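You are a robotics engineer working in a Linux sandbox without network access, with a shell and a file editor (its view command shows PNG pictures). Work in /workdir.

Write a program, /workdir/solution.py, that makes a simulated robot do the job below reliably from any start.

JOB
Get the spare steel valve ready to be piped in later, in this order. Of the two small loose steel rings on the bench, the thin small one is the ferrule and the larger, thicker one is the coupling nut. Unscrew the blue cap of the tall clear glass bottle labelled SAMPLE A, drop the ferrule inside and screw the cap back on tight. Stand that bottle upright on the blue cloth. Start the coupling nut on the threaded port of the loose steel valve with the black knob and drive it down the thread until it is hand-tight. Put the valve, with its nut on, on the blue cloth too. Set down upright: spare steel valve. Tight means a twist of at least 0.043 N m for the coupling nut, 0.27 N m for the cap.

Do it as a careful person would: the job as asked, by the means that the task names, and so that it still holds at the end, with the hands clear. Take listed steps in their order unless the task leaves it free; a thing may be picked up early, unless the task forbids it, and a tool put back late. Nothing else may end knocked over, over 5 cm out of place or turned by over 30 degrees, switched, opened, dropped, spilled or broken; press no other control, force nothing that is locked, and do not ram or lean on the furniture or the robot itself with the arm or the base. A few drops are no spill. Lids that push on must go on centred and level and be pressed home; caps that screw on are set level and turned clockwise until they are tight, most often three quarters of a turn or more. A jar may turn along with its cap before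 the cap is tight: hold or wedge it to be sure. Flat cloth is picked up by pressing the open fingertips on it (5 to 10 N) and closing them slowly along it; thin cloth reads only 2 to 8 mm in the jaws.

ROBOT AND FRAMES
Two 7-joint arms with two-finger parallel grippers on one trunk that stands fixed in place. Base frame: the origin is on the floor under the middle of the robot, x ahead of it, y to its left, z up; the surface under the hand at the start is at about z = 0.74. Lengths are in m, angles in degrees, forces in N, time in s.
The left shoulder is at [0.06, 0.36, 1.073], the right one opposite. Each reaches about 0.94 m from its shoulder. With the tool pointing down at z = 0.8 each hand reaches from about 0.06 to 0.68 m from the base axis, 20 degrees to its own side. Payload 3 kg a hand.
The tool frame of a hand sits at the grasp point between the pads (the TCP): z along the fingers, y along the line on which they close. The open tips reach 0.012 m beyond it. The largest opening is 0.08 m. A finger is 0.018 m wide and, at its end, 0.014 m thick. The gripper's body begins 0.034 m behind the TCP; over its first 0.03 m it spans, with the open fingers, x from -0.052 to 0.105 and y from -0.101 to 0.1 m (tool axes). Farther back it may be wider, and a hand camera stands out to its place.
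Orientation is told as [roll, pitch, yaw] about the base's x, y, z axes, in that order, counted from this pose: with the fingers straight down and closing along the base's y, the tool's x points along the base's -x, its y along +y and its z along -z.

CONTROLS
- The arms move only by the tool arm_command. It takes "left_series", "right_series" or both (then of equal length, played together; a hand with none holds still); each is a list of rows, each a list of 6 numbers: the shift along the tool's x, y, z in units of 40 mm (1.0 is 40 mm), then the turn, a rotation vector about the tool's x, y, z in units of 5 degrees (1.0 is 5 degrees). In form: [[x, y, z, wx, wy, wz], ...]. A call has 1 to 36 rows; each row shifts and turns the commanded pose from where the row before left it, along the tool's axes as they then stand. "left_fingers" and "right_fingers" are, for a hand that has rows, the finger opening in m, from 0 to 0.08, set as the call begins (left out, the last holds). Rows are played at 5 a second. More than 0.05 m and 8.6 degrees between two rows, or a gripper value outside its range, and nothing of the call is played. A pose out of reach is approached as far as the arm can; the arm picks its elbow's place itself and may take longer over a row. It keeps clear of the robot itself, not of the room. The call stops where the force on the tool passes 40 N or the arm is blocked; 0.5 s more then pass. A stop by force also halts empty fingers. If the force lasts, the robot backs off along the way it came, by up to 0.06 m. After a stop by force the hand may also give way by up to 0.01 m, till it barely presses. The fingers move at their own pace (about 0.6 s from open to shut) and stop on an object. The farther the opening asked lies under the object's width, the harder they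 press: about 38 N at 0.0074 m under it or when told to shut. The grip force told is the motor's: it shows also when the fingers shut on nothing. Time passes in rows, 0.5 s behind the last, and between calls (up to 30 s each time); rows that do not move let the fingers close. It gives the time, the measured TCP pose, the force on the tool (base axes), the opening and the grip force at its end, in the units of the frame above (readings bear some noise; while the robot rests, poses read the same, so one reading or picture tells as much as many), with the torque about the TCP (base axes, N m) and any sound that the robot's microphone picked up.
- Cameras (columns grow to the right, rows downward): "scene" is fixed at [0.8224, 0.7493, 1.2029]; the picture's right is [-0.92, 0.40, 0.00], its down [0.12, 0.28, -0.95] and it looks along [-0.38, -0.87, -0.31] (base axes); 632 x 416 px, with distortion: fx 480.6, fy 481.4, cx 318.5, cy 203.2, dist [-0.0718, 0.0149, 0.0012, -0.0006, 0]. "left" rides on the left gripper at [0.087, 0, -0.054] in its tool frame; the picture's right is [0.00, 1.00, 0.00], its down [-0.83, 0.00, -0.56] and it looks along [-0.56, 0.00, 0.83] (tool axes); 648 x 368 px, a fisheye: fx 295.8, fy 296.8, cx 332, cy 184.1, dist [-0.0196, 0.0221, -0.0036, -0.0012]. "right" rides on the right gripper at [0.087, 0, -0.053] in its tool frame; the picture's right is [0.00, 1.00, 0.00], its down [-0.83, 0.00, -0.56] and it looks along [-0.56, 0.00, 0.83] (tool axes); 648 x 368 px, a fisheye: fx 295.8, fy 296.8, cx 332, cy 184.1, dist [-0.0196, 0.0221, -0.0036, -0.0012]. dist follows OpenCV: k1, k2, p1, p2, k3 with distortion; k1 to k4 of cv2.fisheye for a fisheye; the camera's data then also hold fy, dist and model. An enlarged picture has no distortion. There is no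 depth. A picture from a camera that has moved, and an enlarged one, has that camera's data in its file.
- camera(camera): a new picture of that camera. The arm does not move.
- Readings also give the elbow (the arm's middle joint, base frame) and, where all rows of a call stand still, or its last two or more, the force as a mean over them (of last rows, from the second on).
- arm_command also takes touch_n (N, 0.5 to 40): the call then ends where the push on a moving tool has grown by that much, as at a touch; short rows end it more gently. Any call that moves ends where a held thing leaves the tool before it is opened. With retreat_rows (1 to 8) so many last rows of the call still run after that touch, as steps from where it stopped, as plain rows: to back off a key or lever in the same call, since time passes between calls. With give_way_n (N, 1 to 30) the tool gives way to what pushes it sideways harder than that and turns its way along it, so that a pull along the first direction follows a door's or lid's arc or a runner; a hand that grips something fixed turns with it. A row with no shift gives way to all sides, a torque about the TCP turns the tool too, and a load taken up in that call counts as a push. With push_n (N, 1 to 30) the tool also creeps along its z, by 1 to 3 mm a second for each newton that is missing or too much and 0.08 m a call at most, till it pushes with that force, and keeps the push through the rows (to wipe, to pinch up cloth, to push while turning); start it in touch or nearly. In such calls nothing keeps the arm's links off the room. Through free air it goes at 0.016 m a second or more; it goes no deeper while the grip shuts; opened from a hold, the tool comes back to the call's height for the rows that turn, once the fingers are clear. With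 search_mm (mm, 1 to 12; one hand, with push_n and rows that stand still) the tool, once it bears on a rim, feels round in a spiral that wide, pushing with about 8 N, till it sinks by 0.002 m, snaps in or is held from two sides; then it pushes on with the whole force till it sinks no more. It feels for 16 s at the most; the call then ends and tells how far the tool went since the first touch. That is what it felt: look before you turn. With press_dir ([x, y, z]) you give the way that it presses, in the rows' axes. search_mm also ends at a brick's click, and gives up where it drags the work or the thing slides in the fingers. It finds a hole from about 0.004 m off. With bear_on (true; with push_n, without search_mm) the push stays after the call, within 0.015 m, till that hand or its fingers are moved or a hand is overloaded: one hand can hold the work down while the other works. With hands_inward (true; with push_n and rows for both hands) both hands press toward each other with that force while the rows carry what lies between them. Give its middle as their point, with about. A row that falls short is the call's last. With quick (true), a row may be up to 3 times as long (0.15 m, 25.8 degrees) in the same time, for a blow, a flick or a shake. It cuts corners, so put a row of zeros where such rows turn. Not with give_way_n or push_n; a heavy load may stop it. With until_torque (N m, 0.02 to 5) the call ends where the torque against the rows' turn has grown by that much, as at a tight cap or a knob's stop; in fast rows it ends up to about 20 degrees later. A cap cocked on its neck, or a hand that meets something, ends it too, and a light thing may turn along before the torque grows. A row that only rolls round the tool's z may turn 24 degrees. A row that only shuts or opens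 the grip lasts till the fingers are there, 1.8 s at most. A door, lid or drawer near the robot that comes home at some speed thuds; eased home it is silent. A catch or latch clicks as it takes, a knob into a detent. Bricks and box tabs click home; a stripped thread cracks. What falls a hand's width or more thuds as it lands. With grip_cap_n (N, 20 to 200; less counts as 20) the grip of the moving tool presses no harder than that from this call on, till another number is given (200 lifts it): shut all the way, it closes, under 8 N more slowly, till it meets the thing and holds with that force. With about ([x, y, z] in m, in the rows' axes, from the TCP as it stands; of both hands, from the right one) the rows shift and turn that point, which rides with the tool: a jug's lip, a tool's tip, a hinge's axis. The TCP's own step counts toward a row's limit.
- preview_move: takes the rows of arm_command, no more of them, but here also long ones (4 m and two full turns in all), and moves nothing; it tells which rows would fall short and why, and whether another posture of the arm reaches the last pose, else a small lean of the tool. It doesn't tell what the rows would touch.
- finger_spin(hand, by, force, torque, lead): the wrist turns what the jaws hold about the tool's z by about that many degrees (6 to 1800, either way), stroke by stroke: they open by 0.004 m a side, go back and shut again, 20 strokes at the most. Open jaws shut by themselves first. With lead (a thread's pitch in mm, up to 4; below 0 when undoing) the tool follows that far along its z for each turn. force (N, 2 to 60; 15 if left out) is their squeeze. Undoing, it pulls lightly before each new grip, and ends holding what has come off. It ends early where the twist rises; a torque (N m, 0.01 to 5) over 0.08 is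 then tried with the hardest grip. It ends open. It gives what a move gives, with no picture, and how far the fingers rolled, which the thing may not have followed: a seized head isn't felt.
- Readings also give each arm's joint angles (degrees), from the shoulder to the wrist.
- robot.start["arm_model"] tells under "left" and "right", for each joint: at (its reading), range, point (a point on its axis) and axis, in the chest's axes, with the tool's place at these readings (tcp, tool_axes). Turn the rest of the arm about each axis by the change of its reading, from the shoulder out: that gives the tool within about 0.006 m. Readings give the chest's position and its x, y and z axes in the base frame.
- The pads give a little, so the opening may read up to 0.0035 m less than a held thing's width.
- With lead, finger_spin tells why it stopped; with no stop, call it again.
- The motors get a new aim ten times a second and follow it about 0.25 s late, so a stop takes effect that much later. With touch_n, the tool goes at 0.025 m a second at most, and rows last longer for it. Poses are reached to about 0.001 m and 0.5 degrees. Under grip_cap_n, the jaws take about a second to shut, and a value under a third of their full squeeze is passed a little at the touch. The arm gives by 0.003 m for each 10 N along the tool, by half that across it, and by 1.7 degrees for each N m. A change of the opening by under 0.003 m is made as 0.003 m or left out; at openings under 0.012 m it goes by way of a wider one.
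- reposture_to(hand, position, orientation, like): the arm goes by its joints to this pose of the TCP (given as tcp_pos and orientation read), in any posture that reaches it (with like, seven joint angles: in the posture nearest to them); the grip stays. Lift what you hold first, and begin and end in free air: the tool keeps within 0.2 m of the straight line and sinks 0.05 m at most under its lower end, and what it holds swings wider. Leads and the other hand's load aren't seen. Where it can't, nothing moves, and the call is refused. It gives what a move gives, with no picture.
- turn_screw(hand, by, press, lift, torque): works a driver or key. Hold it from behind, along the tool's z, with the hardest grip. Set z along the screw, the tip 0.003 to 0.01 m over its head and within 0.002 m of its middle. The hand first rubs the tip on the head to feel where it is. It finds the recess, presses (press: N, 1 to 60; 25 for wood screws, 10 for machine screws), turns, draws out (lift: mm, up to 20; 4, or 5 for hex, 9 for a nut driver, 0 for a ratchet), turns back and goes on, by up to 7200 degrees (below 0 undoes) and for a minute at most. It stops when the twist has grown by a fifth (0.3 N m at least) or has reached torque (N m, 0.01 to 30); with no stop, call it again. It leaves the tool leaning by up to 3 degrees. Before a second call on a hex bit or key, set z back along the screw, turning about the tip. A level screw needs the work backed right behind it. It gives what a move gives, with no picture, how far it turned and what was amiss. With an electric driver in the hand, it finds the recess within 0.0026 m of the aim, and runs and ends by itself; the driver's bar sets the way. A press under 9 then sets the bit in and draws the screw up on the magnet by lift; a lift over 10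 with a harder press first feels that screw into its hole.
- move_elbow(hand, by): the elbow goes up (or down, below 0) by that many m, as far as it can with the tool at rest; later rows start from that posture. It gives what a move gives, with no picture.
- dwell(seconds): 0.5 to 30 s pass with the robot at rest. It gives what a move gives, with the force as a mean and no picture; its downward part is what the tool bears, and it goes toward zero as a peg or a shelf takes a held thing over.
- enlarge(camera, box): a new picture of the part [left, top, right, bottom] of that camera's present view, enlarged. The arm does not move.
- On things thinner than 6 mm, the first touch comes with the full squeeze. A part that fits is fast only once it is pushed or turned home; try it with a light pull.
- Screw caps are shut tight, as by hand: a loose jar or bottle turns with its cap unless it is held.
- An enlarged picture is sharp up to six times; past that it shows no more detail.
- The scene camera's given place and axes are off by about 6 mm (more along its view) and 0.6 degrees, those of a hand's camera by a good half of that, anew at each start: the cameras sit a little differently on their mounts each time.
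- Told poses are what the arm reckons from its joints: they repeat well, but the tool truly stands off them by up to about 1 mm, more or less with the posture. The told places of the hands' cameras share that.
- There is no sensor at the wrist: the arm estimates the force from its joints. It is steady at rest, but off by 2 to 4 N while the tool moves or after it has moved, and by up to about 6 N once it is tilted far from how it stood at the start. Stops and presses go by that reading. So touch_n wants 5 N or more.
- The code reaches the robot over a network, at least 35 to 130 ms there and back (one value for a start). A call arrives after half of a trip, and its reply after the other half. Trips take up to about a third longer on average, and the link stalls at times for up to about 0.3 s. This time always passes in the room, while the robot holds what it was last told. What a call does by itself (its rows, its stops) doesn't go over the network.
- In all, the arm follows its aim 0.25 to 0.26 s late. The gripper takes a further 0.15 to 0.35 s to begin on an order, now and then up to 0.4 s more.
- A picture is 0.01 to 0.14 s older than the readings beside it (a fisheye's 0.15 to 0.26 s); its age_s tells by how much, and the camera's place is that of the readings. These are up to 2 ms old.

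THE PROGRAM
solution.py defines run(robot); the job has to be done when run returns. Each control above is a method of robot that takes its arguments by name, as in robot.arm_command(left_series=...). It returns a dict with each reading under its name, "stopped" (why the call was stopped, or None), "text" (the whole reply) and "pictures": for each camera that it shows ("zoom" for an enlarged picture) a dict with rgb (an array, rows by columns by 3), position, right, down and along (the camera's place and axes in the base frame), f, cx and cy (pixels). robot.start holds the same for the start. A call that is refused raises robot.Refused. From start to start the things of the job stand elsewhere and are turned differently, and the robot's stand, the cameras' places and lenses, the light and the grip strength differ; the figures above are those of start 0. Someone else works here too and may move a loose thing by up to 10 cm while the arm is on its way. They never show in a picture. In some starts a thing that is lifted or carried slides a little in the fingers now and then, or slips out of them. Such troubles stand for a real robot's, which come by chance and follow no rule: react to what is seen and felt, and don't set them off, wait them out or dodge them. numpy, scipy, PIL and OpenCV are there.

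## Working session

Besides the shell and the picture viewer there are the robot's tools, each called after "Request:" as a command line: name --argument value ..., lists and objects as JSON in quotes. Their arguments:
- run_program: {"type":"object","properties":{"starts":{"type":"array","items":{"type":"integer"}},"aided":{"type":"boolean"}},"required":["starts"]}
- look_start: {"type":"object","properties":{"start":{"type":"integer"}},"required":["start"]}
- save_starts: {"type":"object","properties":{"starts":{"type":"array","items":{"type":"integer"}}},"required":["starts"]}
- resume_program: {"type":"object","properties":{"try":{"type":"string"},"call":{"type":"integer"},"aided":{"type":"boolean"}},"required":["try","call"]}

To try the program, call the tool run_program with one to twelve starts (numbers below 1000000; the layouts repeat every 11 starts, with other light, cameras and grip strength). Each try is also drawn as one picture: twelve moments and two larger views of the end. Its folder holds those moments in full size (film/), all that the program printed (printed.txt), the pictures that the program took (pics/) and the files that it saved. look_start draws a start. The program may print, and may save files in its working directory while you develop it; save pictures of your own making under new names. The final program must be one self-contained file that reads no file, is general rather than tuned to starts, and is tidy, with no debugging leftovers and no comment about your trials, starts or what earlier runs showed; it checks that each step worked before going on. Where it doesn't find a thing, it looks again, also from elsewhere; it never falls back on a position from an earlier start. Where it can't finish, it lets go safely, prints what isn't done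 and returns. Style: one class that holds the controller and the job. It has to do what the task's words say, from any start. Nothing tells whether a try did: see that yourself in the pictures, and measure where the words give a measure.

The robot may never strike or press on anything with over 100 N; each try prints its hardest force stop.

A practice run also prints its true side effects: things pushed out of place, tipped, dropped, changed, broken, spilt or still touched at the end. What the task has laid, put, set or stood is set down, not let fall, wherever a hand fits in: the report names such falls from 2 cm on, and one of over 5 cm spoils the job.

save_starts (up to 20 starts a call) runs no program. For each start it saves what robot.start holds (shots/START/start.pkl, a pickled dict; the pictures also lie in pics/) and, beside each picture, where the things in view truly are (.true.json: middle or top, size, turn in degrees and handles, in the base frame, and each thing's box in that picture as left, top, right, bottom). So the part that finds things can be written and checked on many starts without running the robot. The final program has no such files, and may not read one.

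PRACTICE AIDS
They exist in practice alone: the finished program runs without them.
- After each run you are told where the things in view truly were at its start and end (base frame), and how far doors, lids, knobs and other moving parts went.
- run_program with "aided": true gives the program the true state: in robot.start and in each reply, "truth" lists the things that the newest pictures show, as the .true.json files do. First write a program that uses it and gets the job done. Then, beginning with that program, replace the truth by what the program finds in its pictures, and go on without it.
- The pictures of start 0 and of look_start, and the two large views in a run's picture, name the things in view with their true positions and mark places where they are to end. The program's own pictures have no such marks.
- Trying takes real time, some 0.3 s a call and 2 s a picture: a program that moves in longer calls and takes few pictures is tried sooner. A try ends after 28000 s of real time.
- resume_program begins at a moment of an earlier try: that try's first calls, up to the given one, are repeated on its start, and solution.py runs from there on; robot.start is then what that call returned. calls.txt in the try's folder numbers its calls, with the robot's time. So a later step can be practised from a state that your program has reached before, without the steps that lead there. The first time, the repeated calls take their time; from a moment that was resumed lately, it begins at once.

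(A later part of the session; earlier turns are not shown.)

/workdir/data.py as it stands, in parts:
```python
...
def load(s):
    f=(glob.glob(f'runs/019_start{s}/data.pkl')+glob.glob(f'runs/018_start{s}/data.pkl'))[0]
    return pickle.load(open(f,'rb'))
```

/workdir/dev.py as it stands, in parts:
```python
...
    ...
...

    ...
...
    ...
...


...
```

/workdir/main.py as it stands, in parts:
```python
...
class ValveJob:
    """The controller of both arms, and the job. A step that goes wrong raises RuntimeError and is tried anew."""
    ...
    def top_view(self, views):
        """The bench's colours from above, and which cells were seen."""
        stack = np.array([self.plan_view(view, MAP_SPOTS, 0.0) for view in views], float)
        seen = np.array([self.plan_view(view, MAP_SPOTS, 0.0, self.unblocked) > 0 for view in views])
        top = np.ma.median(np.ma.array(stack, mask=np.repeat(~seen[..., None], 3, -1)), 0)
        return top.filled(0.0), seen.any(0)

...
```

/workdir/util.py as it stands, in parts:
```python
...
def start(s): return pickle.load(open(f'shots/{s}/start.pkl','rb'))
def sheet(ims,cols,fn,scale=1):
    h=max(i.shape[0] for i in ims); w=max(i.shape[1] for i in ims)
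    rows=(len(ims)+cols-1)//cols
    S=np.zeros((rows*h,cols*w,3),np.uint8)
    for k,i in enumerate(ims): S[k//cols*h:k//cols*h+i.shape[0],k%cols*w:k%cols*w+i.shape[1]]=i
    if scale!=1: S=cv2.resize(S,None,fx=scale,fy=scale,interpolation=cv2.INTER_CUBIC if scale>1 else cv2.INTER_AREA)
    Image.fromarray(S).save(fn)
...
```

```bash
                options.append((cost + 2 * crowding + self.strain(position, axes) + abs(yaw - self.yaw()) / 3000,
                                index, yaw))
        _, index, yaw = min(options)
        return spots[index], yaw

    def put_down(self, spot, yaw):
        """Carries the held part to a spot, lowers it until it stands, lets go and backs off."""
        part, axes = self.held, self.orient(yaw, self.grasp.lean)
        position = spot + part.grip * UP
        self.carry(position + 0.012 * UP, yaw)
        if self.touch_down((position - 0.01 * UP, axes)) is None:
            raise RuntimeError(f"the {part.name} found nothing to stand on")
        self.let_go()

    def let_go(self):
        part, self.held = self.held, None
        position, axes = self.pose()
        part.spot = np.array([*position[:2], BENCH])
        if part.grip < 0.016:
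            self.move((position + 0.001 * UP, axes))
        self.grip(self.opening_for(part), grip_cap_n=200)
        self.go((position + 0.005 * UP, axes), (position - HOVER * axes[:, 2], axes), step=0.015)

    def take_upright(self, part, turn=90):
        """Picks a ring with the fingers straight down; one that lies too far out is first brought nearer."""
        for _ in range(3):
            self.pick(part, turn)
            if not self.grasp.lean:
                return
            beyond = np.maximum(self.apart(MAP_SPOTS, SHOULDERS["right"]) - 0.76, 0)
            self.put_down(*self.plan_place(self.apart(MAP_SPOTS, part.spot) + 10 * beyond, turns=[180]))
        raise RuntimeError(f"the {part.name} cannot be taken from above")

    def off_the_bare_bench(self, part):
        """A map of how unfit each cell is for standing a part on the bench."""
        near_edge = np.maximum(self.cloth_middle()[0] - 0.03 - MAP_SPOTS[..., 0], 0)
        return 5 * np.maximum(part.radius + 0.01 - self.bare, 0) + 20 * (near_edge + np.maximum(self.cloth + 0.055, 0))

    # ------------------------------------------------------------------ steadying with the left hand

    def side_hold_at(self, part, spot, heading):
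        """The left hand's poses for holding a part from the side: coming in, standing off, and holding."""
        height, lean, back, opening = (0.057, 88, 0.07, WIDE_OPEN) if part is self.bottle else (0.076, 94, 0.05, 0.05)
        ahead, axes = self.toward(heading), self.orient(heading + 180, lean)
        entry = (spot - (back + 0.03) * ahead + 0.26 * UP, self.orient(heading + 180, 80))
        return SimpleNamespace(spot=spot, heading=heading, opening=opening, entry=entry,
                               stand_off=(spot - back * ahead + height * UP, axes),
                               hold=(spot - 0.0045 * ahead + height * UP, axes))

    def plan_workplace(self, part, *ignored):
        """The side hold on bare bench at which both hands have the most room, and how crowded that is."""
        self.map_room(part, *ignored)
        unwanted = self.off_the_bare_bench(part) + 0.3 * self.apart(MAP_SPOTS, part.spot)
        unwanted += 3 * np.maximum(self.apart(MAP_SPOTS, self.cloth_middle()) - 0.3, 0) * (part is self.bottle)
        spots, costs = MAP_SPOTS[::5, ::5].reshape(-1, 3), unwanted[::5, ::5].ravel()
        options = []
        for index, swing in itertools.product(np.argsort(costs)[:350], (14, 24, 34)):
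            spot = spots[index]
            side = self.side_hold_at(part, spot, self.bearing(spot, "left") - swing)
            position, axes = spot + part.grip * UP, self.orient(side.heading + 180)
            if self.stretch(*side.hold, "left") > 0.69 or self.strain(position, axes) > 0:
                continue
            crowding = self.crowding(np.vstack([
                self.part_shape(part, spot), self.hand_shape(position, axes, WIDE_OPEN),
                *(self.hand_shape(*pose, side.opening, "left") for pose in (side.stand_off, side.hold))]), 0.05)
            options.append((costs[index] + 2 * crowding + abs(swing - 24) / 500, crowding, side))
        for _, crowding, side in sorted(options, key=lambda option: option[0])[:10]:
            if self.reaches(side.entry, side.stand_off, side.hold, hand="left"):
                return side, crowding
        raise RuntimeError(f"there is no room to work on the {part.name}")

    def watch(self, part, heading):
        """Looks at a part that should not have moved far, from the side opposite the left hand."""
        axes = self.orient(heading + 180)
        position = part.spot + (part.grip + HOVER) * UP
        if self.apart(self.pose()[0], position) > 0.02:
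            self.go(*self.way_to(position, axes), opening=WIDE_OPEN)
        else:
            self.go((position, axes), opening=WIDE_OPEN)
        spot = self.sighting(part, part.spot)
        if spot is None:
            raise RuntimeError(f"the {part.name} is not where it should be")
        part.spot = spot

    def steady(self, part, heading):
        """Takes hold of a standing part with the left hand."""
        self.watch(part, heading)
        self.side_hold = side = self.side_hold_at(part, part.spot, heading)
        self.go(side.entry, hand="left", opening=side.opening)
        self.go(side.stand_off, hand="left", step=0.015, touch_n=10)
        self.watch(part, heading)
        self.side_hold = side = self.side_hold_at(part, part.spot, heading)
        self.go(side.stand_off, side.hold, hand="left", step=0.005, touch_n=8)
        width = self.grip(0.0, "left")
        if abs(width - (0.069 if part is self.bottle else 0.023)) > 0.005:
            raise RuntimeError(f"the left hand missed the {part.name}")
        self.watch(part, heading)
        self.steadied = part

    def withdraw_left(self):
        """Lets go with the left hand and takes it to rest."""
        side, self.side_hold, self.steadied = self.side_hold, None, None
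        if side is not None:
            self.grip(side.opening, "left")
            self.move(side.stand_off, hand="left", step=0.008)
            self.move(side.entry, hand="left", step=0.025)
        self.go((LEFT_REST, self.orient(0)), hand="left", opening=WIDE_OPEN)

    # ------------------------------------------------------------------ threads

    def regrip(self, part, position, yaw):
        self.grip(part.width + 0.013)
        self.go((position, self.orient(yaw)))
        self.grip(0.0)
        if not self.holds(part):
            raise RuntimeError(f"the jaws lost the {part.name}")

    def seat(self, part, rim, depth):
        """Sets the held cap or nut over a thread whose top is at rim, and feels it down; gives the TCP's place."""
        yaw = self.side_hold.heading + 180
        on_rim = rim + (self.grasp.position[2] - BENCH) * UP
        self.carry(on_rim + 0.02 * UP, yaw)
        self.go((on_rim + 0.006 * UP, self.orient(yaw)), step=0.005, touch_n=8)
        self.touch_down((on_rim - (depth + 0.004) * UP, self.orient(yaw)))
        if self.pose()[0][2] > on_rim[2] - 0.65 * depth:
            self.play("right", [[0.0] * 6] * 3, push_n=8, search_mm=4)
        if self.pose()[0][2] > on_rim[2] - 0.65 * depth:
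            raise RuntimeError(f"the {part.name} did not go over the thread")
        self.held = part.spot = None
        return on_rim - depth * UP

    def screw_down(self, part, position, sweep, pitch, torque):
        """Turns a seated cap or nut clockwise until it twice resists the torque; gives how far it went."""
        turned, resisted = 0.0, False
        while turned < 1100:
            self.regrip(part, position - pitch * min(turned, 450) / 360 * UP, self.side_hold.heading + 180 + sweep / 2)
            stopped, angle = self.twist(30 if resisted else sweep, pace=2 if resisted else 5, push_n=5,
                                        until_torque=torque)
            turned += angle
            if resisted and stopped:
                return turned
            resisted = bool(stopped)
        raise RuntimeError(f"the {part.name} does not get tight")

    # ------------------------------------------------------------------ the job

    def survey(self):
        self.withdraw_left()
        self.views = self.survey_views()
        self.calibrate(self.views)
        for part in (self.bottle, self.valve, self.nut, self.ferrule):
            part.spot = next(iter(self.candidates(part, self.views, np.array([0.62, -0.18]), 0.44)), None)
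        self.map_cloth(self.views)
        self.map_bare(self.views)
        self.map_relief(self.views)

    def shift(self, part, spot, rotation=0.0):
        """Moves a standing part to a spot and, if the grasp is an upright one, turns it."""
        self.pick(part, 45 - rotation / 2)
        swing = self.bearing(spot) - self.bearing(part.spot)
        if self.grasp.lean:
            rotation = swing
        self.put_down(spot, np.clip(self.yaw() + rotation, self.bearing(spot) - 100, self.bearing(spot) + 195))

    def hold_bottle(self):
        self.hover_over(self.bottle)
        side, crowding = self.plan_workplace(self.bottle)
        if crowding > 0.15 and self.valve.spot is not None:
            side, _ = self.plan_workplace(self.bottle, self.valve)
            in_the_way = np.vstack([self.hand_shape(*side.stand_off, WIDE_OPEN, "left"), side.spot])
            taken = np.zeros(self.bare.shape, bool)
            taken[self.cells(in_the_way)] = True
            near = np.maximum(self.valve.radius + 0.09 - CELL * ndimage.distance_transform_edt(~taken), 0)
            self.pick(self.valve)
            unwanted = self.off_the_bare_bench(self.valve) + 10 * near + self.apart(MAP_SPOTS, self.valve.spot)
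            self.put_down(*self.plan_place(unwanted))
        self.shift(self.bottle, side.spot)
        self.steady(self.bottle, side.heading)

    def open_bottle(self):
        cap, middle = self.cap, self.side_hold.heading + 180
        self.watch(self.bottle, self.side_hold.heading)
        position = self.bottle.spot + self.bottle.grip * UP
        self.go((position, self.orient(middle - 55)), step=0.01, touch_n=8, opening=self.opening_for(cap))
        for stroke in range(9):
            self.regrip(cap, position, middle - 55)
            self.twist(-110, rise=0.0012)
            position = position + 0.0012 * (stroke < 4) * UP
            if stroke >= 3:
                axes = self.orient(middle + 55)
                if not self.move((position + 0.03 * UP, axes), step=0.002, touch_n=7):
                    break
                self.move((position, axes), step=0.003)
        else:
            raise RuntimeError("the cap does not come off")
        self.bottle.edges = MOUTH_EDGES
        self.held, cap.spot = cap, self.bottle.spot
        self.grasp = SimpleNamespace(position=self.bottle.spot + cap.grip * UP, lean=0)

    def park_cap(self):
        if self.held:
            unwanted = self.off_the_bare_bench(self.cap) + abs(self.apart(MAP_SPOTS, self.bottle.spot) - 0.13)
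            self.put_down(*self.plan_place(unwanted))

    def drop_ferrule(self):
        self.take_upright(self.ferrule)
        yaw = self.side_hold.heading + 180
        over_mouth = self.bottle.spot + (0.139 + self.grasp.position[2] - BENCH) * UP
        self.carry(over_mouth + 0.02 * UP, yaw)
        self.go((over_mouth, self.orient(yaw)), step=0.004, touch_n=8)
        self.go((over_mouth, self.orient(yaw)))
        self.grip(self.opening_for(self.ferrule))
        self.held = self.ferrule.spot = None
        self.go((over_mouth + HOVER * UP, self.orient(yaw)), step=0.02)

    def close_bottle(self):
        self.take_upright(self.cap)
        position = self.seat(self.cap, self.bottle.spot + 0.136 * UP, 0.016)
        if self.screw_down(self.cap, position, 110, 0.004, 0.45) < 180:
            raise RuntimeError("the cap jammed on the thread")
        self.bottle.edges = CAPPED_EDGES
        self.grip(self.opening_for(self.cap))
        self.watch(self.bottle, self.side_hold.heading)
        self.withdraw_left()

    def stand_on_cloth(self, part, offset):
        self.pick(part)
        unwanted = (2 * self.apart(MAP_SPOTS, self.cloth_middle() + offset)
                    + 20 * np.maximum(0.06 - self.cloth, 0))
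        self.put_down(*self.plan_place(unwanted))
        self.hover_over(part)
        self.map_cloth(self.views_about(self.cloth_middle(), turns=(20, 100)))
        if self.cloth[self.cells(part.spot)] < 0.045:
            raise RuntimeError(f"the {part.name} is not well on the cloth")

    def stand_bottle(self):
        self.stand_on_cloth(self.bottle, np.array([0.05, 0.05, 0.0]))

    def hold_valve(self):
        """Stands the valve at a workplace with its knob and clamp out of the left hand's way, and steadies it."""
        self.hover_over(self.valve)
        side, _ = self.plan_workplace(self.valve)
        for _ in range(4):
            rotation = self.wrapped(side.heading + 65 - self.knob_heading())
            if abs(rotation) < 30 and self.apart(self.valve.spot, side.spot) < 0.012:
                return self.steady(self.valve, side.heading)
            self.shift(self.valve, side.spot, rotation)
        raise RuntimeError("the valve cannot be brought round")

    def fit_nut(self):
        self.take_upright(self.nut)
        position = self.seat(self.nut, self.valve.spot + 0.1 * UP, 0.009)
        if self.screw_down(self.nut, position, 70, 0.003, 0.3) < 180:
            raise RuntimeError("the nut jammed on the thread")
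        self.valve.edges, self.valve.width, self.valve.grip = FITTED_EDGES, self.nut.width, 0.102
        self.grip(self.opening_for(self.nut))
        self.watch(self.valve, self.side_hold.heading)
        self.withdraw_left()

    def stand_valve(self):
        self.stand_on_cloth(self.valve, np.array([-0.04, -0.04, 0.0]))

    def recover(self):
        """Brings the hands into a state from which the step can begin anew."""
        if self.held and not self.holds(self.held):
            self.held.spot, self.held = np.array([*self.pose()[0][:2], BENCH]), None
        if self.held:
            position, axes = self.pose()
            self.move((position + 0.012 * UP, axes), step=0.004)
            self.put_down(np.array([*self.grasp.position[:2], BENCH]), self.yaw())
        position, axes = self.pose()
        self.grip(min(WIDE_OPEN, max(self.state["right_grip_width"] + 0.015, 0.05)), grip_cap_n=200)
        if position[2] < TRAVEL_HEIGHT - 0.05:
            self.move((position - 0.05 * axes[:, 2], axes), step=0.015)
        if self.side_hold and not self.steadied:
            self.withdraw_left()

    def attempt(self, step, tries=4):
        for remaining in range(tries - 1, -1, -1):
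            try:
                return step()
            except (RuntimeError, self.robot.Refused):
                self.recover()
                if not remaining:
                    raise

    def run(self):
        steps = [(self.survey, "look over the bench"),
                 (self.hold_bottle, "take hold of the bottle"),
                 (self.open_bottle, "unscrew the cap"),
                 (self.park_cap, "lay the cap aside"),
                 (self.drop_ferrule, "drop the ferrule into the bottle"),
                 (self.close_bottle, "screw the cap on tight"),
                 (self.stand_bottle, "stand the bottle on the cloth"),
                 (self.hold_valve, "take hold of the valve"),
                 (self.fit_nut, "screw the nut onto the valve"),
                 (self.stand_valve, "stand the valve on the cloth")]
        for index, (step, _) in enumerate(steps):
            try:
                self.attempt(step)
            except (RuntimeError, self.robot.Refused) as trouble:
                print(f"Stopped: {trouble}. Not done: " + "; ".join(words for _, words in steps[index:]) + ".")
                return
        print("Done.")


def run(robot):
    ValveJob(robot).run()
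E
cat > dev.py <<'E'


# ======================= development only =======================
import pickle, time, traceback, sys


class Dev(ValveJob):
    def __init__(s, robot):
        s.f = open('log.txt', 'w'); s.n = 0; s.T = {}; s.store = []; s.t0 = time.time(); s.npic = 0
        super().__init__(robot)

    def log(s, *a):
        print(f"[{s.state['time_s']:.0f} #{s.n}]", *a, file=s.f, flush=True)

    def call(s, control, **k):
        o = super().call(control, **k); s.n += 1
        if control in ('camera', 'enlarge'):
            s.npic += 1
            for t in o.get('truth') or []: s.T[t['name']] = t
        if control == 'arm_command':
            h = 'right' if 'right_series' in k else 'left'; L = s.state
            opt = {a.replace(h + '_', ''): (round(b, 3) if isinstance(b, float) else b) for a, b in k.items() if 'series' not in a}
            ex = [l for l in o['text'].split('\n') if not l.startswith(('left_', 'right_', 'chest', 'time_s', 'stopped')) and 'joints allow' not in l and l.strip()]
            s.log('  ', h[0].upper(), len(k[h + '_series']), opt or '', L[h + '_tcp_pos'], L[h + '_orientation'], 'F', L[h + '_wrist_force'], 'Tz', L[h + '_torque'][2], 'w', L[h + '_grip_width'], 'STOP ' + o['stopped'][:110] if o['stopped'] else '', ' | '.join(ex)[:200])
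        return o

    def reaches(s, *p, hand='right'):
        r = super().reaches(*p, hand=hand); s.n += 1
        if not r: s.log('NOT REACHED', hand, np.round(p[-1][0], 3), s.robot.preview_move(**{hand + '_series': s.rows(hand, p, .1, 25)[:36]})['text'][:200]); s.n += 1
        return r

    def edge_score(s, view, edges, spots, blur):
        r = super().edge_score(view, edges, spots, blur)
        if blur == 1.0: s.scores.append(round(float(r.max()), 2))
        return r

    def close_view(s, point, reach):
        v = super().close_view(point, reach); s.store.append((s.tag, np.array(point), v)); return v

    tag = ''
    scores = []
    NAMES = dict(bottle='lab bottle', cap='cap', ferrule='steel ferrule', nut='coupling nut', valve='spare angle valve')

    def sighting(s, part, guess):
        s.scores = []; s.tag = part.name + str(len(part.edges))
        r = super().sighting(part, guess); t = s.T.get(s.NAMES[part.name])
        s.log('SIGHT', part.name, 'pic', s.npic, s.scores, None if r is None else np.round(r[:2], 4), 'moved', None if r is None else np.round((r - guess)[:2] * 1e3, 1), 'true', t and (t['centre'], t.get('tilt')))
        s.tag = ''
        return r

    def candidates(s, part, *a):
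        t = time.time(); r = super().candidates(part, *a); s.log('CAND', part.name, np.round(r, 3).tolist(), round(time.time() - t, 1)); return r

    def knob_heading(s):
        s.tag = 'knob'; r = super().knob_heading(); k, v = s.T.get('spare valve knob'), s.T.get('spare angle valve')
        s.log('KNOB pic', s.npic, round(r), k and v and round(np.degrees(np.arctan2(k['centre'][1] - v['centre'][1], k['centre'][0] - v['centre'][0])))); return r

    def plan_grasp(s, part, spot, turn):
        g = super().plan_grasp(part, spot, turn)
        s.log('GRASP', part.name, g and (np.round(g.position, 3), 'turn', round(s.swing_and_yaw(g.position, g.axes)[1] - s.bearing(spot)), 'lean', g.lean, 'short', round(g.short, 4), 'crowd', round(float(s.crowding(s.hand_shape(g.position, g.axes, s.opening_for(part)))), 2))); return g

    def plan_workplace(s, part, *a):
        side, c = super().plan_workplace(part, *a)
        s.log('WORK', part.name, np.round(side.spot[:2], 3), 'L0', np.round((side.spot - s.cloth_middle())[:2] + [.417, .148], 3), 'heading', round(side.heading), 'crowd', round(float(c), 2)); return side, c

    def plan_place(s, *a, **k):
        t = time.time(); r = super().plan_place(*a, **k); s.log('PLACE', s.held.name, np.round(r[0][:2], 3), round(r[1]), round(time.time() - t, 1)); return r

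    def screw_down(s, part, *a):
        r = super().screw_down(part, *a); s.log('TURNED', part.name, round(r)); return r

    def calibrate(s, views):
        super().calibrate(views); s.log('CAL', len(views), np.round(s.mount_error[:3] * 1e3, 1), np.degrees(s.mount_error[3:]).round(2))

    def attempt(s, step, *a, **k):
        def wrapped():
            s.log('STEP', step.__name__, round(time.time() - s.t0))
            try:
                return step()
            except Exception as e:
                s.log('TROUBLE', step.__name__, repr(e)[:200]); print('trouble', s.n, step.__name__, str(e)[:110]); raise
        r = super().attempt(wrapped, *a, **k)
        s.dump(step.__name__)
        return r

    def dump(s, name):
        keep = {k: v for k, v in s.__dict__.items() if k not in ('robot', 'f', 'state', 'store', 'room', 'views')}
        pickle.dump(keep, open(f'after_{name}.pkl', 'wb')); s.log('DUMP', name)
        if name == 'survey': pickle.dump(s.views, open('views.pkl', 'wb'))


def run(robot):
    d = Dev(robot)
    try:
        d.run()
    except Exception:
        d.log(traceback.format_exc()); print(traceback.format_exc()[-600:])
    pickle.dump(d.store, open('store.pkl', 'wb')); d.log('END', round(time.time() - d.t0))
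E
cat > b.sh <<'E'
#!/bin/bash
cd /workdir; cat main.py dev.py $1 > solution.py; python -c "import ast;ast.parse(open('solution.py').read())"
E
chmod +x b.sh; ./b.sh; df -h /workdir | tail -1
```

```text
/dev/vda        252G  2.2G   79G   3% /
```

Request:
run_program --starts '[11]' --aided true

```text
start 11: the program ran to its end; ended at 674 s after 325 calls; force stops 0; side effects: none; picture: runs/021_start11/film.png
truly, at the start (base frame, m): lab bottle middle [0.595, -0.219, 0.808], turned 124.0 degrees; steel ferrule middle [0.782, -0.204, 0.744], turned -31.0 degrees; wiping cloth middle [0.417, 0.148, 0.741], its own corners [[0.295, 0.274, 0.741], [0.29, 0.035, 0.741], [0.531, 0.028, 0.741], [0.536, 0.267, 0.741]], 100% lying open; spare angle valve middle [0.468, -0.358, 0.79], turned -130.0 degrees; front organiser lid middle [0.697, 0.277, 0.896], turned to -0.0 degrees (shut 0.0, open 100.0); cap middle [0.595, -0.219, 0.869], turned 124.0 degrees; second organiser lid middle [0.754, 0.277, 0.896], turned to -0.0 degrees (shut 0.0, open 100.0); third organiser lid middle [0.811, 0.277, 0.896], turned to -0.0 degrees (shut 0.0, open 100.0); spare valve knob middle [0.501, -0.314, 0.764], turned to -0.0 degrees (shut 0.0, open 180.0); flange clamp jaw middle [0.819, 0.192, 0.836], turned to -0.0 degrees (shut 0.0, open 110.0); slit foam collar middle [0.765, -0.387, 0.907]; rear organiser lid middle [0.868, 0.277, 0.896], turned to -0.0 degrees (shut 0.0, open 100.0); foam pad middle [0.762, -0.384, 0.882]; soapy water tray middle [0.578, -0.4, 0.761], turned -90.0 degrees; lid middle [0.59, 0.36, 0.829], turned -90.0 degrees
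truly, at the end (base frame, m): lab bottle middle [0.468, 0.199, 0.809], turned 93.0 degrees; steel ferrule middle [0.467, 0.2, 0.75], turned 143.0 degrees; wiping cloth middle [0.417, 0.148, 0.741], its own corners [[0.295, 0.274, 0.741], [0.29, 0.035, 0.741], [0.531, 0.028, 0.741], [0.536, 0.267, 0.741]], 100% lying open; spare angle valve middle [0.362, 0.116, 0.791], turned -124.0 degrees; cap middle [0.468, 0.199, 0.869], turned 74.0 degrees; coupling nut middle [0.36, 0.118, 0.835], turned 164.0 degrees; spare valve knob middle [0.39, 0.163, 0.764], turned to 0.0 degrees (shut 0.0, open 180.0); lid middle [0.59, 0.36, 0.829], turned -90.0 degrees; front organiser lid middle [0.697, 0.277, 0.896], turned to -0.0 degrees (shut 0.0, open 100.0); silica sand jar middle [0.59, 0.36, 0.786], turned -90.0 degrees; lid middle [0.59, 0.44, 0.829], turned -90.0 degrees; marker pen middle [0.655, 0.025, 0.749], turned -82.0 degrees; second organiser lid middle [0.754, 0.277, 0.896], turned to -0.0 degrees (shut 0.0, open 100.0); silica gel jar middle [0.59, 0.44, 0.786], turned -90.0 degrees; third organiser lid middle [0.811, 0.277, 0.896], turned to -0.0 degrees (shut 0.0, open 100.0); flange clamp jaw middle [0.819, 0.192, 0.836], turned to -0.0 degrees (shut 0.0, open 110.0)
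truly, parts that move: front organiser lid turns from 0 (shut) to 100 (open) degrees: -0 at the start, -0 to -0 on the way, -0 at the end; second organiser lid turns from 0 (shut) to 100 (open) degrees: -0 at the start, -0 to -0 on the way, -0 at the end; third organiser lid turns from 0 (shut) to 100 (open) degrees: -0 at the start, -0 to -0 on the way, -0 at the end; spare valve knob turns from 0 (shut) to 180 (open) degrees: -0 at the start, -0 to -0 on the way, 0 at the end; flange clamp jaw turns from 0 (shut) to 110 (open) degrees: -0 at the start, -0 to -0 on the way, -0 at the end; rear organiser lid turns from 0 (shut) to 100 (open) degrees: -0 at the start, -0 to -0 on the way, -0 at the end; ultrasonic cleaner lid turns from 0 (shut) to 100 (open) degrees: -0 at the start, -0 to -0 on the way, -0 at the end; ultrasonic cleaner start key slides from 0 (shut) to 2 (open) mm: -0 at the start, -0 to -0 on the way, -0 at the end
Done.
```

```bash
cd /workdir; grep -v "^\[[0-9]* #[0-9]*\]    " runs/021_start11/log.txt | grep -v DUMP | cut -c1-190
```

```text
[0 #0] STEP survey 0
[44 #41] CAL 10 [0.3 1.7 2.2] [ 0.01 -0.28 -0.07]
[44 #41] CAND bottle [[0.594, -0.219, 0.74], [0.699, 0.178, 0.74], [0.765, 0.177, 0.74]] 2.0
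[44 #41] CAND valve [[0.467, -0.356, 0.74], [0.875, -0.15, 0.74], [0.911, -0.155, 0.74]] 5.1
[44 #41] CAND nut [[0.899, -0.165, 0.74], [0.488, -0.399, 0.74], [0.422, -0.331, 0.74]] 7.6
[44 #41] CAND ferrule [[0.783, -0.204, 0.74], [0.494, -0.475, 0.74], [0.488, -0.403, 0.74]] 6.5
[44 #41] STEP hold_bottle 62
[44 #42] GRASP bottle (array([ 0.594, -0.219,  0.874]), 'turn', 90, 'lean', 0, 'short', 0.0, 'crowd', 0.0)
[74 #45] SIGHT bottle pic 11 [0.75] [ 0.5936 -0.2196] moved [-0.4 -0.1] true ([0.595, -0.219, 0.808], 0)
[74 #46] WORK bottle [ 0.58 -0.1 ] L0 [ 0.581 -0.1  ] heading -65 crowd 0.0
[74 #47] GRASP bottle (array([ 0.594, -0.22 ,  0.874]), 'turn', 45, 'lean', 0, 'short', 0.0, 'crowd', 0.0)
[78 #50] SIGHT bottle pic 12 [0.83] [ 0.5937 -0.2188] moved [0.  0.7] true ([0.595, -0.219, 0.808], 0)
[98 #61] SIGHT bottle pic 13 [0.76] [ 0.5798 -0.1011] moved [ 0.  -0.9] true ([0.581, -0.101, 0.808], 0)
[114 #66] SIGHT bottle pic 14 [0.76] [ 0.5796 -0.1009] moved [-0.3  0.2] true ([0.581, -0.101, 0.808], 0)
[122 #71] SIGHT bottle pic 15 [0.81] [ 0.5779 -0.1015] moved [-1.7 -0.6] true ([0.579, -0.101, 0.808], 0)
[122 #71] STEP open_bottle 142
[124 #74] SIGHT bottle pic 16 [0.81] [ 0.5779 -0.1015] moved [0.  0.1] true ([0.579, -0.101, 0.808], 0)
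[177 #92] STEP park_cap 227
[177 #92] PLACE cap [ 0.756 -0.016] 176 0.9
[194 #97] STEP drop_ferrule 259
[194 #98] GRASP ferrule (array([ 0.783, -0.204,  0.754]), 'turn', -105, 'lean', 0, 'short', 0.0, 'crowd', 0.0)
[206 #102] SIGHT ferrule pic 17 [0.44, 0.19] [ 0.7817 -0.204 ] moved [-1.3  0. ] true ([0.782, -0.204, 0.744], 0)
[232 #113] STEP close_bottle 316
[232 #114] GRASP cap (array([ 0.756, -0.016,  0.758]), 'turn', 120, 'lean', 0, 'short', 0.0, 'crowd', 0.03)
[236 #117] SIGHT cap pic 18 [0.84] [ 0.753  -0.0169] moved [-2.9 -0.7] true ([0.754, -0.017, 0.753], 0)
[324 #147] TURNED cap 435
[328 #151] SIGHT bottle pic 19 [0.8] [ 0.5767 -0.1022] moved [-1.2 -0.8] true ([0.578, -0.102, 0.808], 0)
[341 #155] STEP stand_bottle 503
[341 #156] GRASP bottle (array([ 0.577, -0.102,  0.874]), 'turn', 90, 'lean', 0, 'short', 0.0, 'crowd', 0.0)
[344 #159] SIGHT bottle pic 20 [0.78] [ 0.5772 -0.1023] moved [ 0.5 -0.1] true ([0.579, -0.102, 0.808], 0)
[350 #162] PLACE bottle [0.468 0.2  ] 84 0.9
[363 #168] GRASP bottle (array([0.468, 0.2  , 0.874]), 'turn', 135, 'lean', 0, 'short', 0.0, 'crowd', 0.0)
[369 #171] SIGHT bottle pic 21 [0.85] [0.4667 0.1988] moved [-1.  -1.3] true ([0.468, 0.199, 0.809], 0)
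[381 #179] STEP hold_valve 551
[381 #180] GRASP valve (array([ 0.467, -0.356,  0.838]), 'turn', 30, 'lean', 26, 'short', 0.0, 'crowd', 0.06)
[389 #183] SIGHT valve pic 24 [0.55] [ 0.4654 -0.3556] moved [-1.1  0.4] true ([0.468, -0.358, 0.79], 0)
[389 #184] WORK valve [ 0.52 -0.22] L0 [ 0.516 -0.231] heading -86 crowd 0.04
[393 #187] KNOB pic 25 48 53
[393 #188] GRASP valve (array([ 0.465, -0.356,  0.838]), 'turn', 30, 'lean', 26, 'short', 0.0, 'crowd', 0.05)
[397 #191] SIGHT valve pic 26 [0.51] [ 0.4654 -0.3558] moved [-0.  -0.2] true ([0.468, -0.358, 0.79], 0)
[427 #203] KNOB pic 27 63 70
[427 #204] GRASP valve (array([ 0.52 , -0.22 ,  0.838]), 'turn', 75, 'lean', 0, 'short', 0.0, 'crowd', 0.0)
[432 #207] SIGHT valve pic 28 [0.46] [ 0.5191 -0.2207] moved [-1.  -0.5] true ([0.523, -0.222, 0.79], 0)
[455 #218] KNOB pic 29 -18 -16
[458 #221] SIGHT valve pic 30 [0.45] [ 0.5184 -0.2207] moved [-2.3 -0.7] true ([0.518, -0.223, 0.79], 0)
[474 #226] SIGHT valve pic 31 [0.52] [ 0.5183 -0.2209] moved [-0.1 -0.2] true ([0.518, -0.223, 0.79], 0)
[481 #231] SIGHT valve pic 32 [0.32] [ 0.5177 -0.2215] moved [-0.6 -0.6] true ([0.517, -0.223, 0.79], 0)
[481 #231] STEP fit_nut 665
[481 #232] GRASP nut (array([ 0.899, -0.165,  0.755]), 'turn', 165, 'lean', 26, 'short', 0.0, 'crowd', 0.31)
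[488 #235] SIGHT nut pic 33 [0.83] [ 0.899  -0.1658] moved [ 0.  -0.8] true ([0.9, -0.165, 0.748], 0)
[496 #239] PLACE nut [ 0.792 -0.148] 196 0.2
[506 #246] GRASP nut (array([ 0.793, -0.147,  0.755]), 'turn', 90, 'lean', 0, 'short', 0.0, 'crowd', 0.0)
[514 #249] SIGHT nut pic 34 [0.71] [ 0.7929 -0.1476] moved [ 0.3 -0.3] true ([0.794, -0.147, 0.748], 0)
[619 #293] TURNED nut 529
[624 #297] SIGHT valve pic 35 [0.35] [ 0.5168 -0.2217] moved [-0.8 -0.2] true ([0.516, -0.224, 0.79], 0)
[635 #301] STEP stand_valve 944
[635 #302] GRASP valve (array([ 0.517, -0.222,  0.842]), 'turn', 90, 'lean', 0, 'short', 0.0, 'crowd', 0.0)
[639 #305] SIGHT valve pic 36 [0.43] [ 0.5166 -0.2219] moved [-0.2 -0.1] true ([0.516, -0.224, 0.79], 0)
[645 #308] PLACE valve [0.36  0.116] 178 0.9
[659 #314] GRASP valve (array([0.36 , 0.116, 0.842]), 'turn', 120, 'lean', 0, 'short', 0.0, 'crowd', 0.01)
[662 #317] SIGHT valve pic 37 [0.26] [0.3596 0.1171] moved [-0.9  0.7] true ([0.362, 0.116, 0.791], 1)
[674 #325] END 989
```

View /workdir/runs/021_start11/film.png

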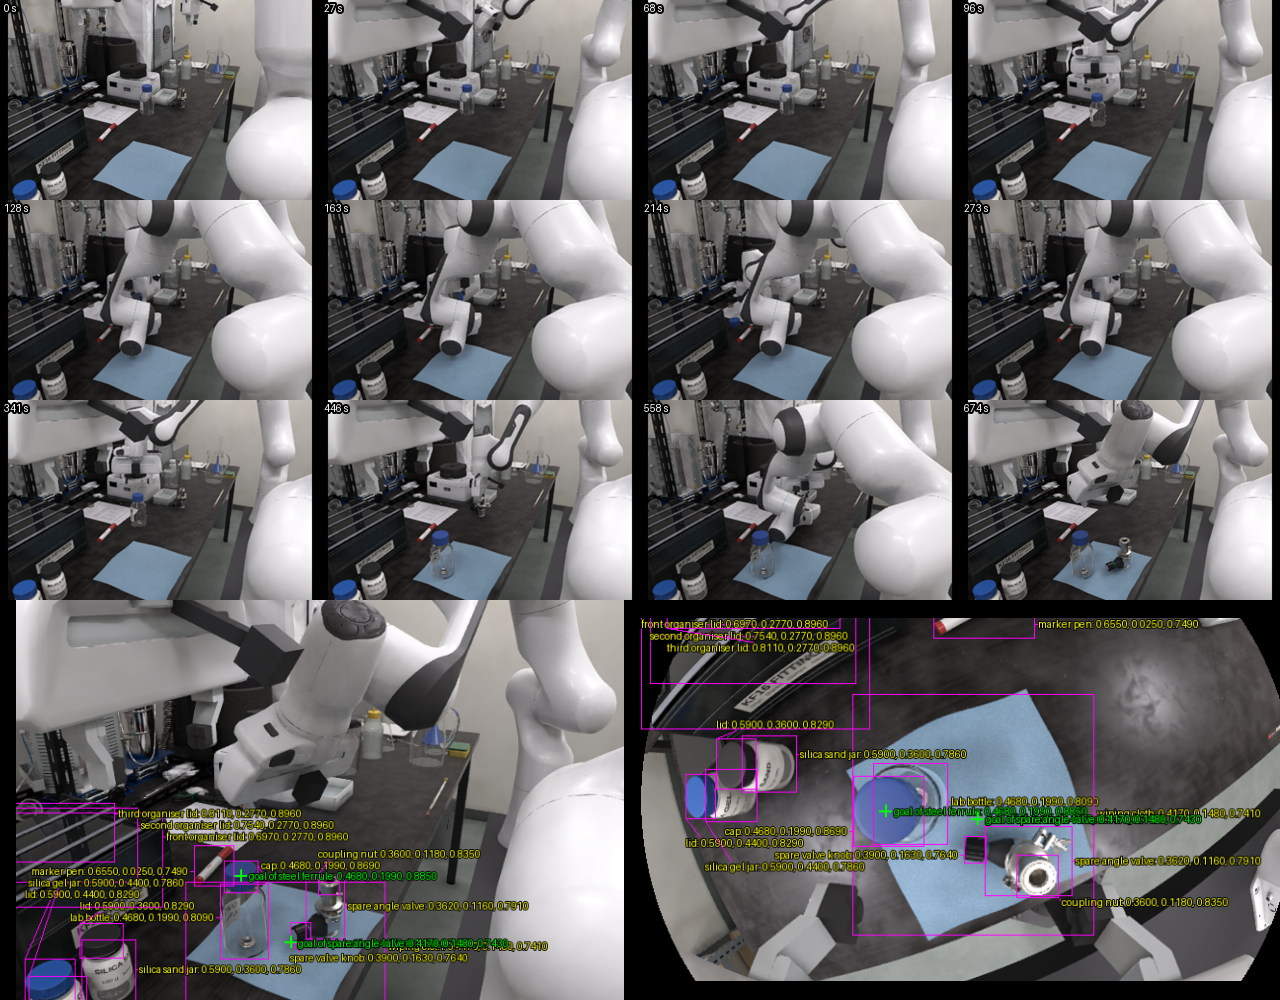

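```bash
cd /workdir; cat > maps.py <<'E'
import sys,pickle,glob
from main import *
from util import sheet,start
def job(run,name='survey'):
    d=glob.glob(f'runs/{run}*')[0]
    j=ValveJob(SimpleNamespace(start=start(0))); j.__dict__.update(pickle.load(open(f'{d}/after_{name}.pkl','rb'))); j.views=pickle.load(open(f'{d}/views.pkl','rb')); return j
def flip(a): return np.ascontiguousarray(a[::-1,::-1])
def turbo(a,hi): return flip(cv2.applyColorMap(np.clip(a/hi*255,0,255).astype(np.uint8),cv2.COLORMAP_TURBO)[...,::-1])
if __name__=='__main__':
    ims=[]
    for r in sys.argv[1:]:
        j=job(r); top,seen=j.top_view(j.views); top=top.astype(np.uint8); top[abs(j.cloth)<.005]=(255,0,0)
        ims+=[flip(top),turbo(j.relief,.21),turbo(j.bare,.12)]
    sheet(ims,3,'v/s.png',1.3)
E
python maps.py 021; cat > lg.sh <<'E'
#!/bin/bash
# lg.sh RUN from to : motion log between call numbers
awk -v a=$2 -v b=$3 '{n=$2; gsub(/[#\]]/,"",n); if(n+0>=a && n+0<=b) print}' /workdir/runs/$1*/log.txt | sed -e 's/stopped in row/r/; s/(right hand)//; s/the force on the tool changed by as much as was asked.*/touch/; s/the commanded pose is now.*//; s/, /,/g' | cut -c1-${4:-170}
E
chmod +x lg.sh; ./lg.sh 021 86 147
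```

```text
[156 #86]    R 3 {'fingers': 0.0} [0.5758,-0.1021,0.8771] [0.0,-1.1,59.3] F [2.7,-2.3,0.3] Tz 0.06 w 0.0462  
[161 #87]    R 19  [0.5773,-0.1026,0.879] [0.0,-0.1,169.4] F [7.4,-0.1,0.6] Tz 0.05 w 0.0462  
[163 #88]    R 3 {'fingers': 0.06} [0.5784,-0.1023,0.8787] [0.6,-0.5,169.4] F [-0.3,0.5,0.2] Tz 0.13 w 0.0601  
[167 #89]    R 15  [0.5744,-0.1006,0.8772] [0.0,-1.8,59.2] F [-0.8,0.3,0.9] Tz 0.08 w 0.0601  
[169 #90]    R 3 {'fingers': 0.0} [0.5762,-0.1015,0.8778] [-0.1,-1.8,59.4] F [2.2,-0.2,1.1] Tz 0.08 w 0.0469  
[174 #91]    R 19  [0.577,-0.101,0.8799] [-1.7,0.5,169.6] F [4.5,1.6,0.6] Tz 0.02 w 0.0469  
[177 #92]    R 15 {'touch_n': 7} [0.5755,-0.1012,0.9071] [-0.2,0.2,169.6] F [-1.1,0.7,-1.4] Tz 0.02 w 0.0469  
[177 #92] DUMP open_bottle
[177 #92] STEP park_cap 227
[177 #92] PLACE cap [ 0.756 -0.016] 176 0.9
[180 #93]    R 8  [0.5752,-0.1019,0.9462] [0.0,-0.1,169.1] F [-1.4,0.1,-1.5] Tz -0.15 w 0.0469  
[188 #94]    R 36  [0.7559,-0.0159,0.77] [0.1,0.1,176.7] F [-2.2,-0.3,-0.3] Tz 0.07 w 0.0469  
[190 #95]    R 12 {'touch_n': 5} [0.7559,-0.0162,0.7589] [0.1,0.0,176.2] F [-1.3,-0.1,1.5] Tz 0.1 w 0.0469 STOP r 8 : touch
[192 #96]    R 3 {'grip_cap_n': 200,'fingers': 0.075} [0.7559,-0.0162,0.759] [0.1,0.1,176.2] F [-1.1,-0.1,1.4] Tz 0.11 w 0.0748  
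[194 #97]    R 6  [0.7559,-0.0157,0.8283] [0.1,0.1,176.1] F [0.5,-0.6,-0.8] Tz 0.02 w 0.0748  
[194 #97] DUMP park_cap
[194 #97] STEP drop_ferrule 259
[194 #98] GRASP ferrule (array([ 0.783,-0.204, 0.754]),'turn',-105,'lean',0,'short',0.0,'crowd',0.0)
[202 #99]    R 36 {'fingers': 0.08} [0.7575,-0.1848,0.9907] [0.0,0.1,-55.4] F [-1.6,1.4,-0.5] Tz 0.02 w 0.0799  
[205 #100]    R 10 {'fingers': 0.08} [0.7848,-0.2046,0.8234] [-0.4,0.0,-92.8] F [-0.9,-0.9,-0.2] Tz 0.08 w 0.0799  
[206 #102] SIGHT ferrule pic 17 [0.44,0.19] [ 0.7817 -0.204 ] moved [-1.3  0. ] true ([0.782,-0.204,0.744],0)
[209 #103]    R 8 {'touch_n': 8,'fingers': 0.052} [0.7819,-0.2048,0.7596] [0.0,-0.2,-92.8] F [0.1,0.7,0.1] Tz 0.05 w 0.0519  
[211 #104]    R 7 {'touch_n': 5} [0.7824,-0.2043,0.7536] [0.0,-0.2,-92.8] F [-1.1,-0.6,1.3] Tz 0.08 w 0.0519 STOP r 7 : touch
[212 #105]    R 1  [0.7811,-0.2037,0.7548] [0.5,0.1,-92.7] F [-0.6,-0.4,-0.7] Tz -0.02 w 0.0519  
[214 #106]    R 3 {'grip_cap_n': 200,'fingers': 0.0} [0.7811,-0.2041,0.7549] [0.3,0.4,-92.7] F [-0.6,-0.7,-0.8] Tz 0.03 w 0.0233  
[215 #107]    R 3  [0.7811,-0.2042,0.7657] [0.0,-0.3,-92.7] F [-0.2,-0.3,-1.9] Tz -0.14 w 0.0233  
[223 #108]    R 36  [0.6514,-0.0971,0.9093] [0.1,0.1,56.5] F [0.1,0.4,-1.1] Tz 0.0 w 0.0233  
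[226 #109]    R 13  [0.5787,-0.1017,0.9138] [-0.1,-0.1,114.3] F [-0.4,0.4,-0.4] Tz 0.0 w 0.0233  
[228 #110]    R 5 {'touch_n': 8} [0.5773,-0.1013,0.8942] [-0.1,-0.1,114.8] F [-2.0,0.4,2.0] Tz 0.18 w 0.0233  
[229 #111]    R 1  [0.5774,-0.1013,0.8943] [0.4,-0.2,114.3] F [-2.0,0.3,1.6] Tz 0.17 w 0.0233  
[230 #112]    R 3 {'fingers': 0.052} [0.5774,-0.1013,0.8943] [0.4,-0.1,114.3] F [-2.0,0.2,1.8] Tz 0.19 w 0.0524  heard: thud
[232 #113]    R 4  [0.5783,-0.1019,0.9633] [-0.2,0.3,114.7] F [-0.2,-0.7,-1.5] Tz -0.05 w 0.0524  
[232 #113] DUMP drop_ferrule
[232 #113] STEP close_bottle 316
[232 #114] GRASP cap (array([ 0.756,-0.016, 0.758]),'turn',120,'lean',0,'short',0.0,'crowd',0.03)
[235 #115]    R 11 {'fingers': 0.08} [0.7558,-0.0157,0.8288] [-0.1,-0.1,146.1] F [-0.3,-0.7,0.0] Tz -0.03 w 0.0801  
[236 #117] SIGHT cap pic 18 [0.84] [ 0.753  -0.0169] moved [-2.9 -0.7] true ([0.754,-0.017,0.753],0)
[239 #118]    R 8 {'touch_n': 8,'fingers': 0.075} [0.7535,-0.0165,0.7636] [0.0,-0.1,146.6] F [-0.8,-0.2,1.3] Tz 0.27 w 0.075  
[240 #119]    R 2  [0.7534,-0.0175,0.7581] [0.0,-0.1,146.1] F [0.1,0.8,1.0] Tz 0.2 w 0.075  
[242 #120]    R 3 {'grip_cap_n': 200,'fingers': 0.0} [0.7536,-0.0175,0.7583] [-0.1,-0.1,146.1] F [0.2,0.5,0.9] Tz 0.18 w 0.0471  
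[243 #121]    R 3  [0.7536,-0.0172,0.7696] [0.0,-0.1,146.1] F [0.5,0.6,-1.6] Tz -0.09 w 0.0471  
[251 #122]    R 36  [0.6461,-0.1567,0.8837] [-0.2,0.4,120.8] F [0.1,-1.6,-2.0] Tz 0.08 w 0.0471  
[254 #123]    R 12  [0.5771,-0.1007,0.9142] [-0.1,0.2,114.5] F [-0.6,1.2,0.2] Tz 0.06 w 0.0471  
[256 #124]    R 3 {'touch_n': 8} [0.5776,-0.1021,0.9003] [-0.1,0.2,114.5] F [-0.5,1.0,0.8] Tz 0.1 w 0.0471  
[257 #125]    R 14 {'touch_n': 5} [0.5781,-0.1014,0.8943] [-0.1,0.2,114.5] F [-1.1,-0.5,2.1] Tz 0.11 w 0.0471 STOP r 6 : touch
[261 #126]    R 3 {'push_n': 8,'search_mm': 4} [0.5792,-0.1009,0.8787] [0.0,0.5,114.5] F [0.3,-0.5,0.8] Tz 0.08 w 0.0471 STOP r 3 : it sank and bears again,or is held fro
[263 #127]    R 3 {'fingers': 0.06} [0.5792,-0.1009,0.8787] [0.0,0.5,114.5] F [0.1,-0.4,0.6] Tz 0.07 w 0.0601  
[265 #128]    R 8  [0.5777,-0.1015,0.8789] [0.0,0.0,169.6] F [-0.1,-0.8,0.6] Tz -0.05 w 0.0601  
[267 #129]    R 3 {'fingers': 0.0} [0.5778,-0.1012,0.8791] [0.1,0.0,169.7] F [0.6,-0.7,0.3] Tz -0.04 w 0.0469  
[273 #130]    R 22 {'push_n': 5,'until_torque': 0.45} [0.5791,-0.1008,0.8778] [0.1,-0.2,59.6] F [2.5,0.9,3.2] Tz 0.02 w 0.0469  
[275 #131]    R 3 {'fingers': 0.06} [0.5794,-0.1003,0.8777] [0.1,0.1,59.7] F [-0.6,-0.4,0.4] Tz 0.03 w 0.0598  
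[279 #132]    R 15  [0.5767,-0.1026,0.8755] [0.1,0.4,169.3] F [0.1,0.6,-0.6] Tz -0.03 w 0.0598  
[280 #133]    R 3 {'fingers': 0.0} [0.5769,-0.1019,0.8759] [0.0,0.3,169.2] F [-0.2,2.4,-0.7] Tz -0.03 w 0.0464  
[286 #134]    R 22 {'push_n': 5,'until_torque': 0.45} [0.5787,-0.1008,0.8745] [0.1,-0.4,59.7] F [4.8,5.4,5.7] Tz 0.05 w 0.0464  
[289 #135]    R 3 {'fingers': 0.06} [0.5799,-0.1001,0.8744] [0.3,-0.1,59.8] F [0.4,0.2,0.0] Tz 0.08 w 0.0605  
[292 #136]    R 15  [0.5742,-0.1033,0.8724] [0.4,0.5,169.1] F [0.3,0.8,0.1] Tz -0.04 w 0.0605  
[293 #137]    R 1  [0.5779,-0.1026,0.8764] [-0.3,0.1,169.5] F [-1.3,0.2,-0.3] Tz -0.11 w 0.0605  
[295 #138]    R 3 {'fingers': 0.0} [0.5785,-0.1018,0.8764] [-0.2,0.0,169.5] F [0.8,1.5,0.0] Tz -0.05 w 0.0462  
[300 #139]    R 22 {'push_n': 5,'until_torque': 0.45} [0.579,-0.101,0.8751] [0.0,-0.2,59.5] F [0.8,0.0,5.5] Tz 0.04 w 0.0462  
[303 #140]    R 3 {'fingers': 0.06} [0.5792,-0.1009,0.8751] [0.1,-0.2,59.4] F [-0.7,-0.7,0.0] Tz -0.01 w 0.0603  
[306 #141]    R 15  [0.5764,-0.1027,0.872] [-0.2,0.0,169.6] F [0.4,-0.2,0.5] Tz 0.01 w 0.0603  
[308 #142]    R 3 {'fingers': 0.0} [0.5767,-0.1022,0.8733] [-0.2,0.0,169.7] F [-1.6,1.6,2.1] Tz -0.11 w 0.0469  
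[314 #143]    R 22 {'push_n': 5,'until_torque': 0.45} [0.5782,-0.1006,0.8725] [-0.1,-0.4,75.3] F [1.3,2.3,0.2] Tz -0.22 w 0.0469 STOP r 20 : the torque grew by the amount
[316 #144]    R 3 {'fingers': 0.06} [0.5782,-0.1007,0.8726] [-0.1,-0.4,75.8] F [0.1,0.9,0.1] Tz 0.01 w 0.0598  
[319 #145]    R 13  [0.5777,-0.1018,0.8734] [0.2,-0.2,169.9] F [-0.4,0.1,-1.4] Tz 0.01 w 0.0598  
[321 #146]    R 3 {'fingers': 0.0} [0.5781,-0.1022,0.8732] [0.3,-0.3,169.7] F [-3.3,-0.3,-0.8] Tz 0.02 w 0.0462  
[324 #147]    R 15 {'push_n': 5,'until_torque': 0.45} [0.5786,-0.1019,0.873] [0.4,-0.1,159.1] F [-0.3,-1.2,-1.1] Tz -0.14 w 0.046 STOP r 7 : the torque grew by the amount
[324 #147] TURNED cap 435
```

View /workdir/v/s.png

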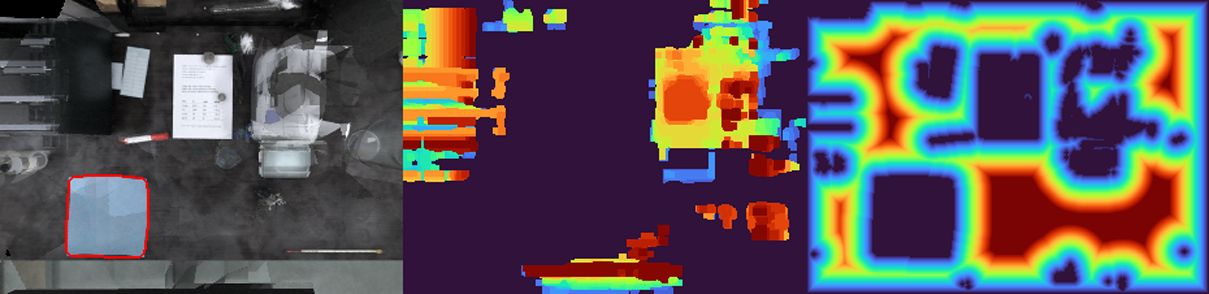

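```bash
cd /workdir; cat >> dev.py <<'E'


def resumed(robot, run_name, after):
    d = Dev.__new__(Dev)
    d.__dict__.update(pickle.load(open(f'/workdir/runs/{run_name}/after_{after}.pkl', 'rb')))
    d.robot = robot; d.state = dict(robot.start); d.f = open('log.txt', 'w'); d.store = []; d.t0 = time.time(); d.npic = 0; d.room = None
    return d
E
cat > x1.py <<'E'
def run(robot):
    d = Dev(robot); d.attempt(d.survey)
    pickle.dump(d.T, open('T.pkl','wb'))
E
./b.sh x1.py
```

```text
(no output)
```

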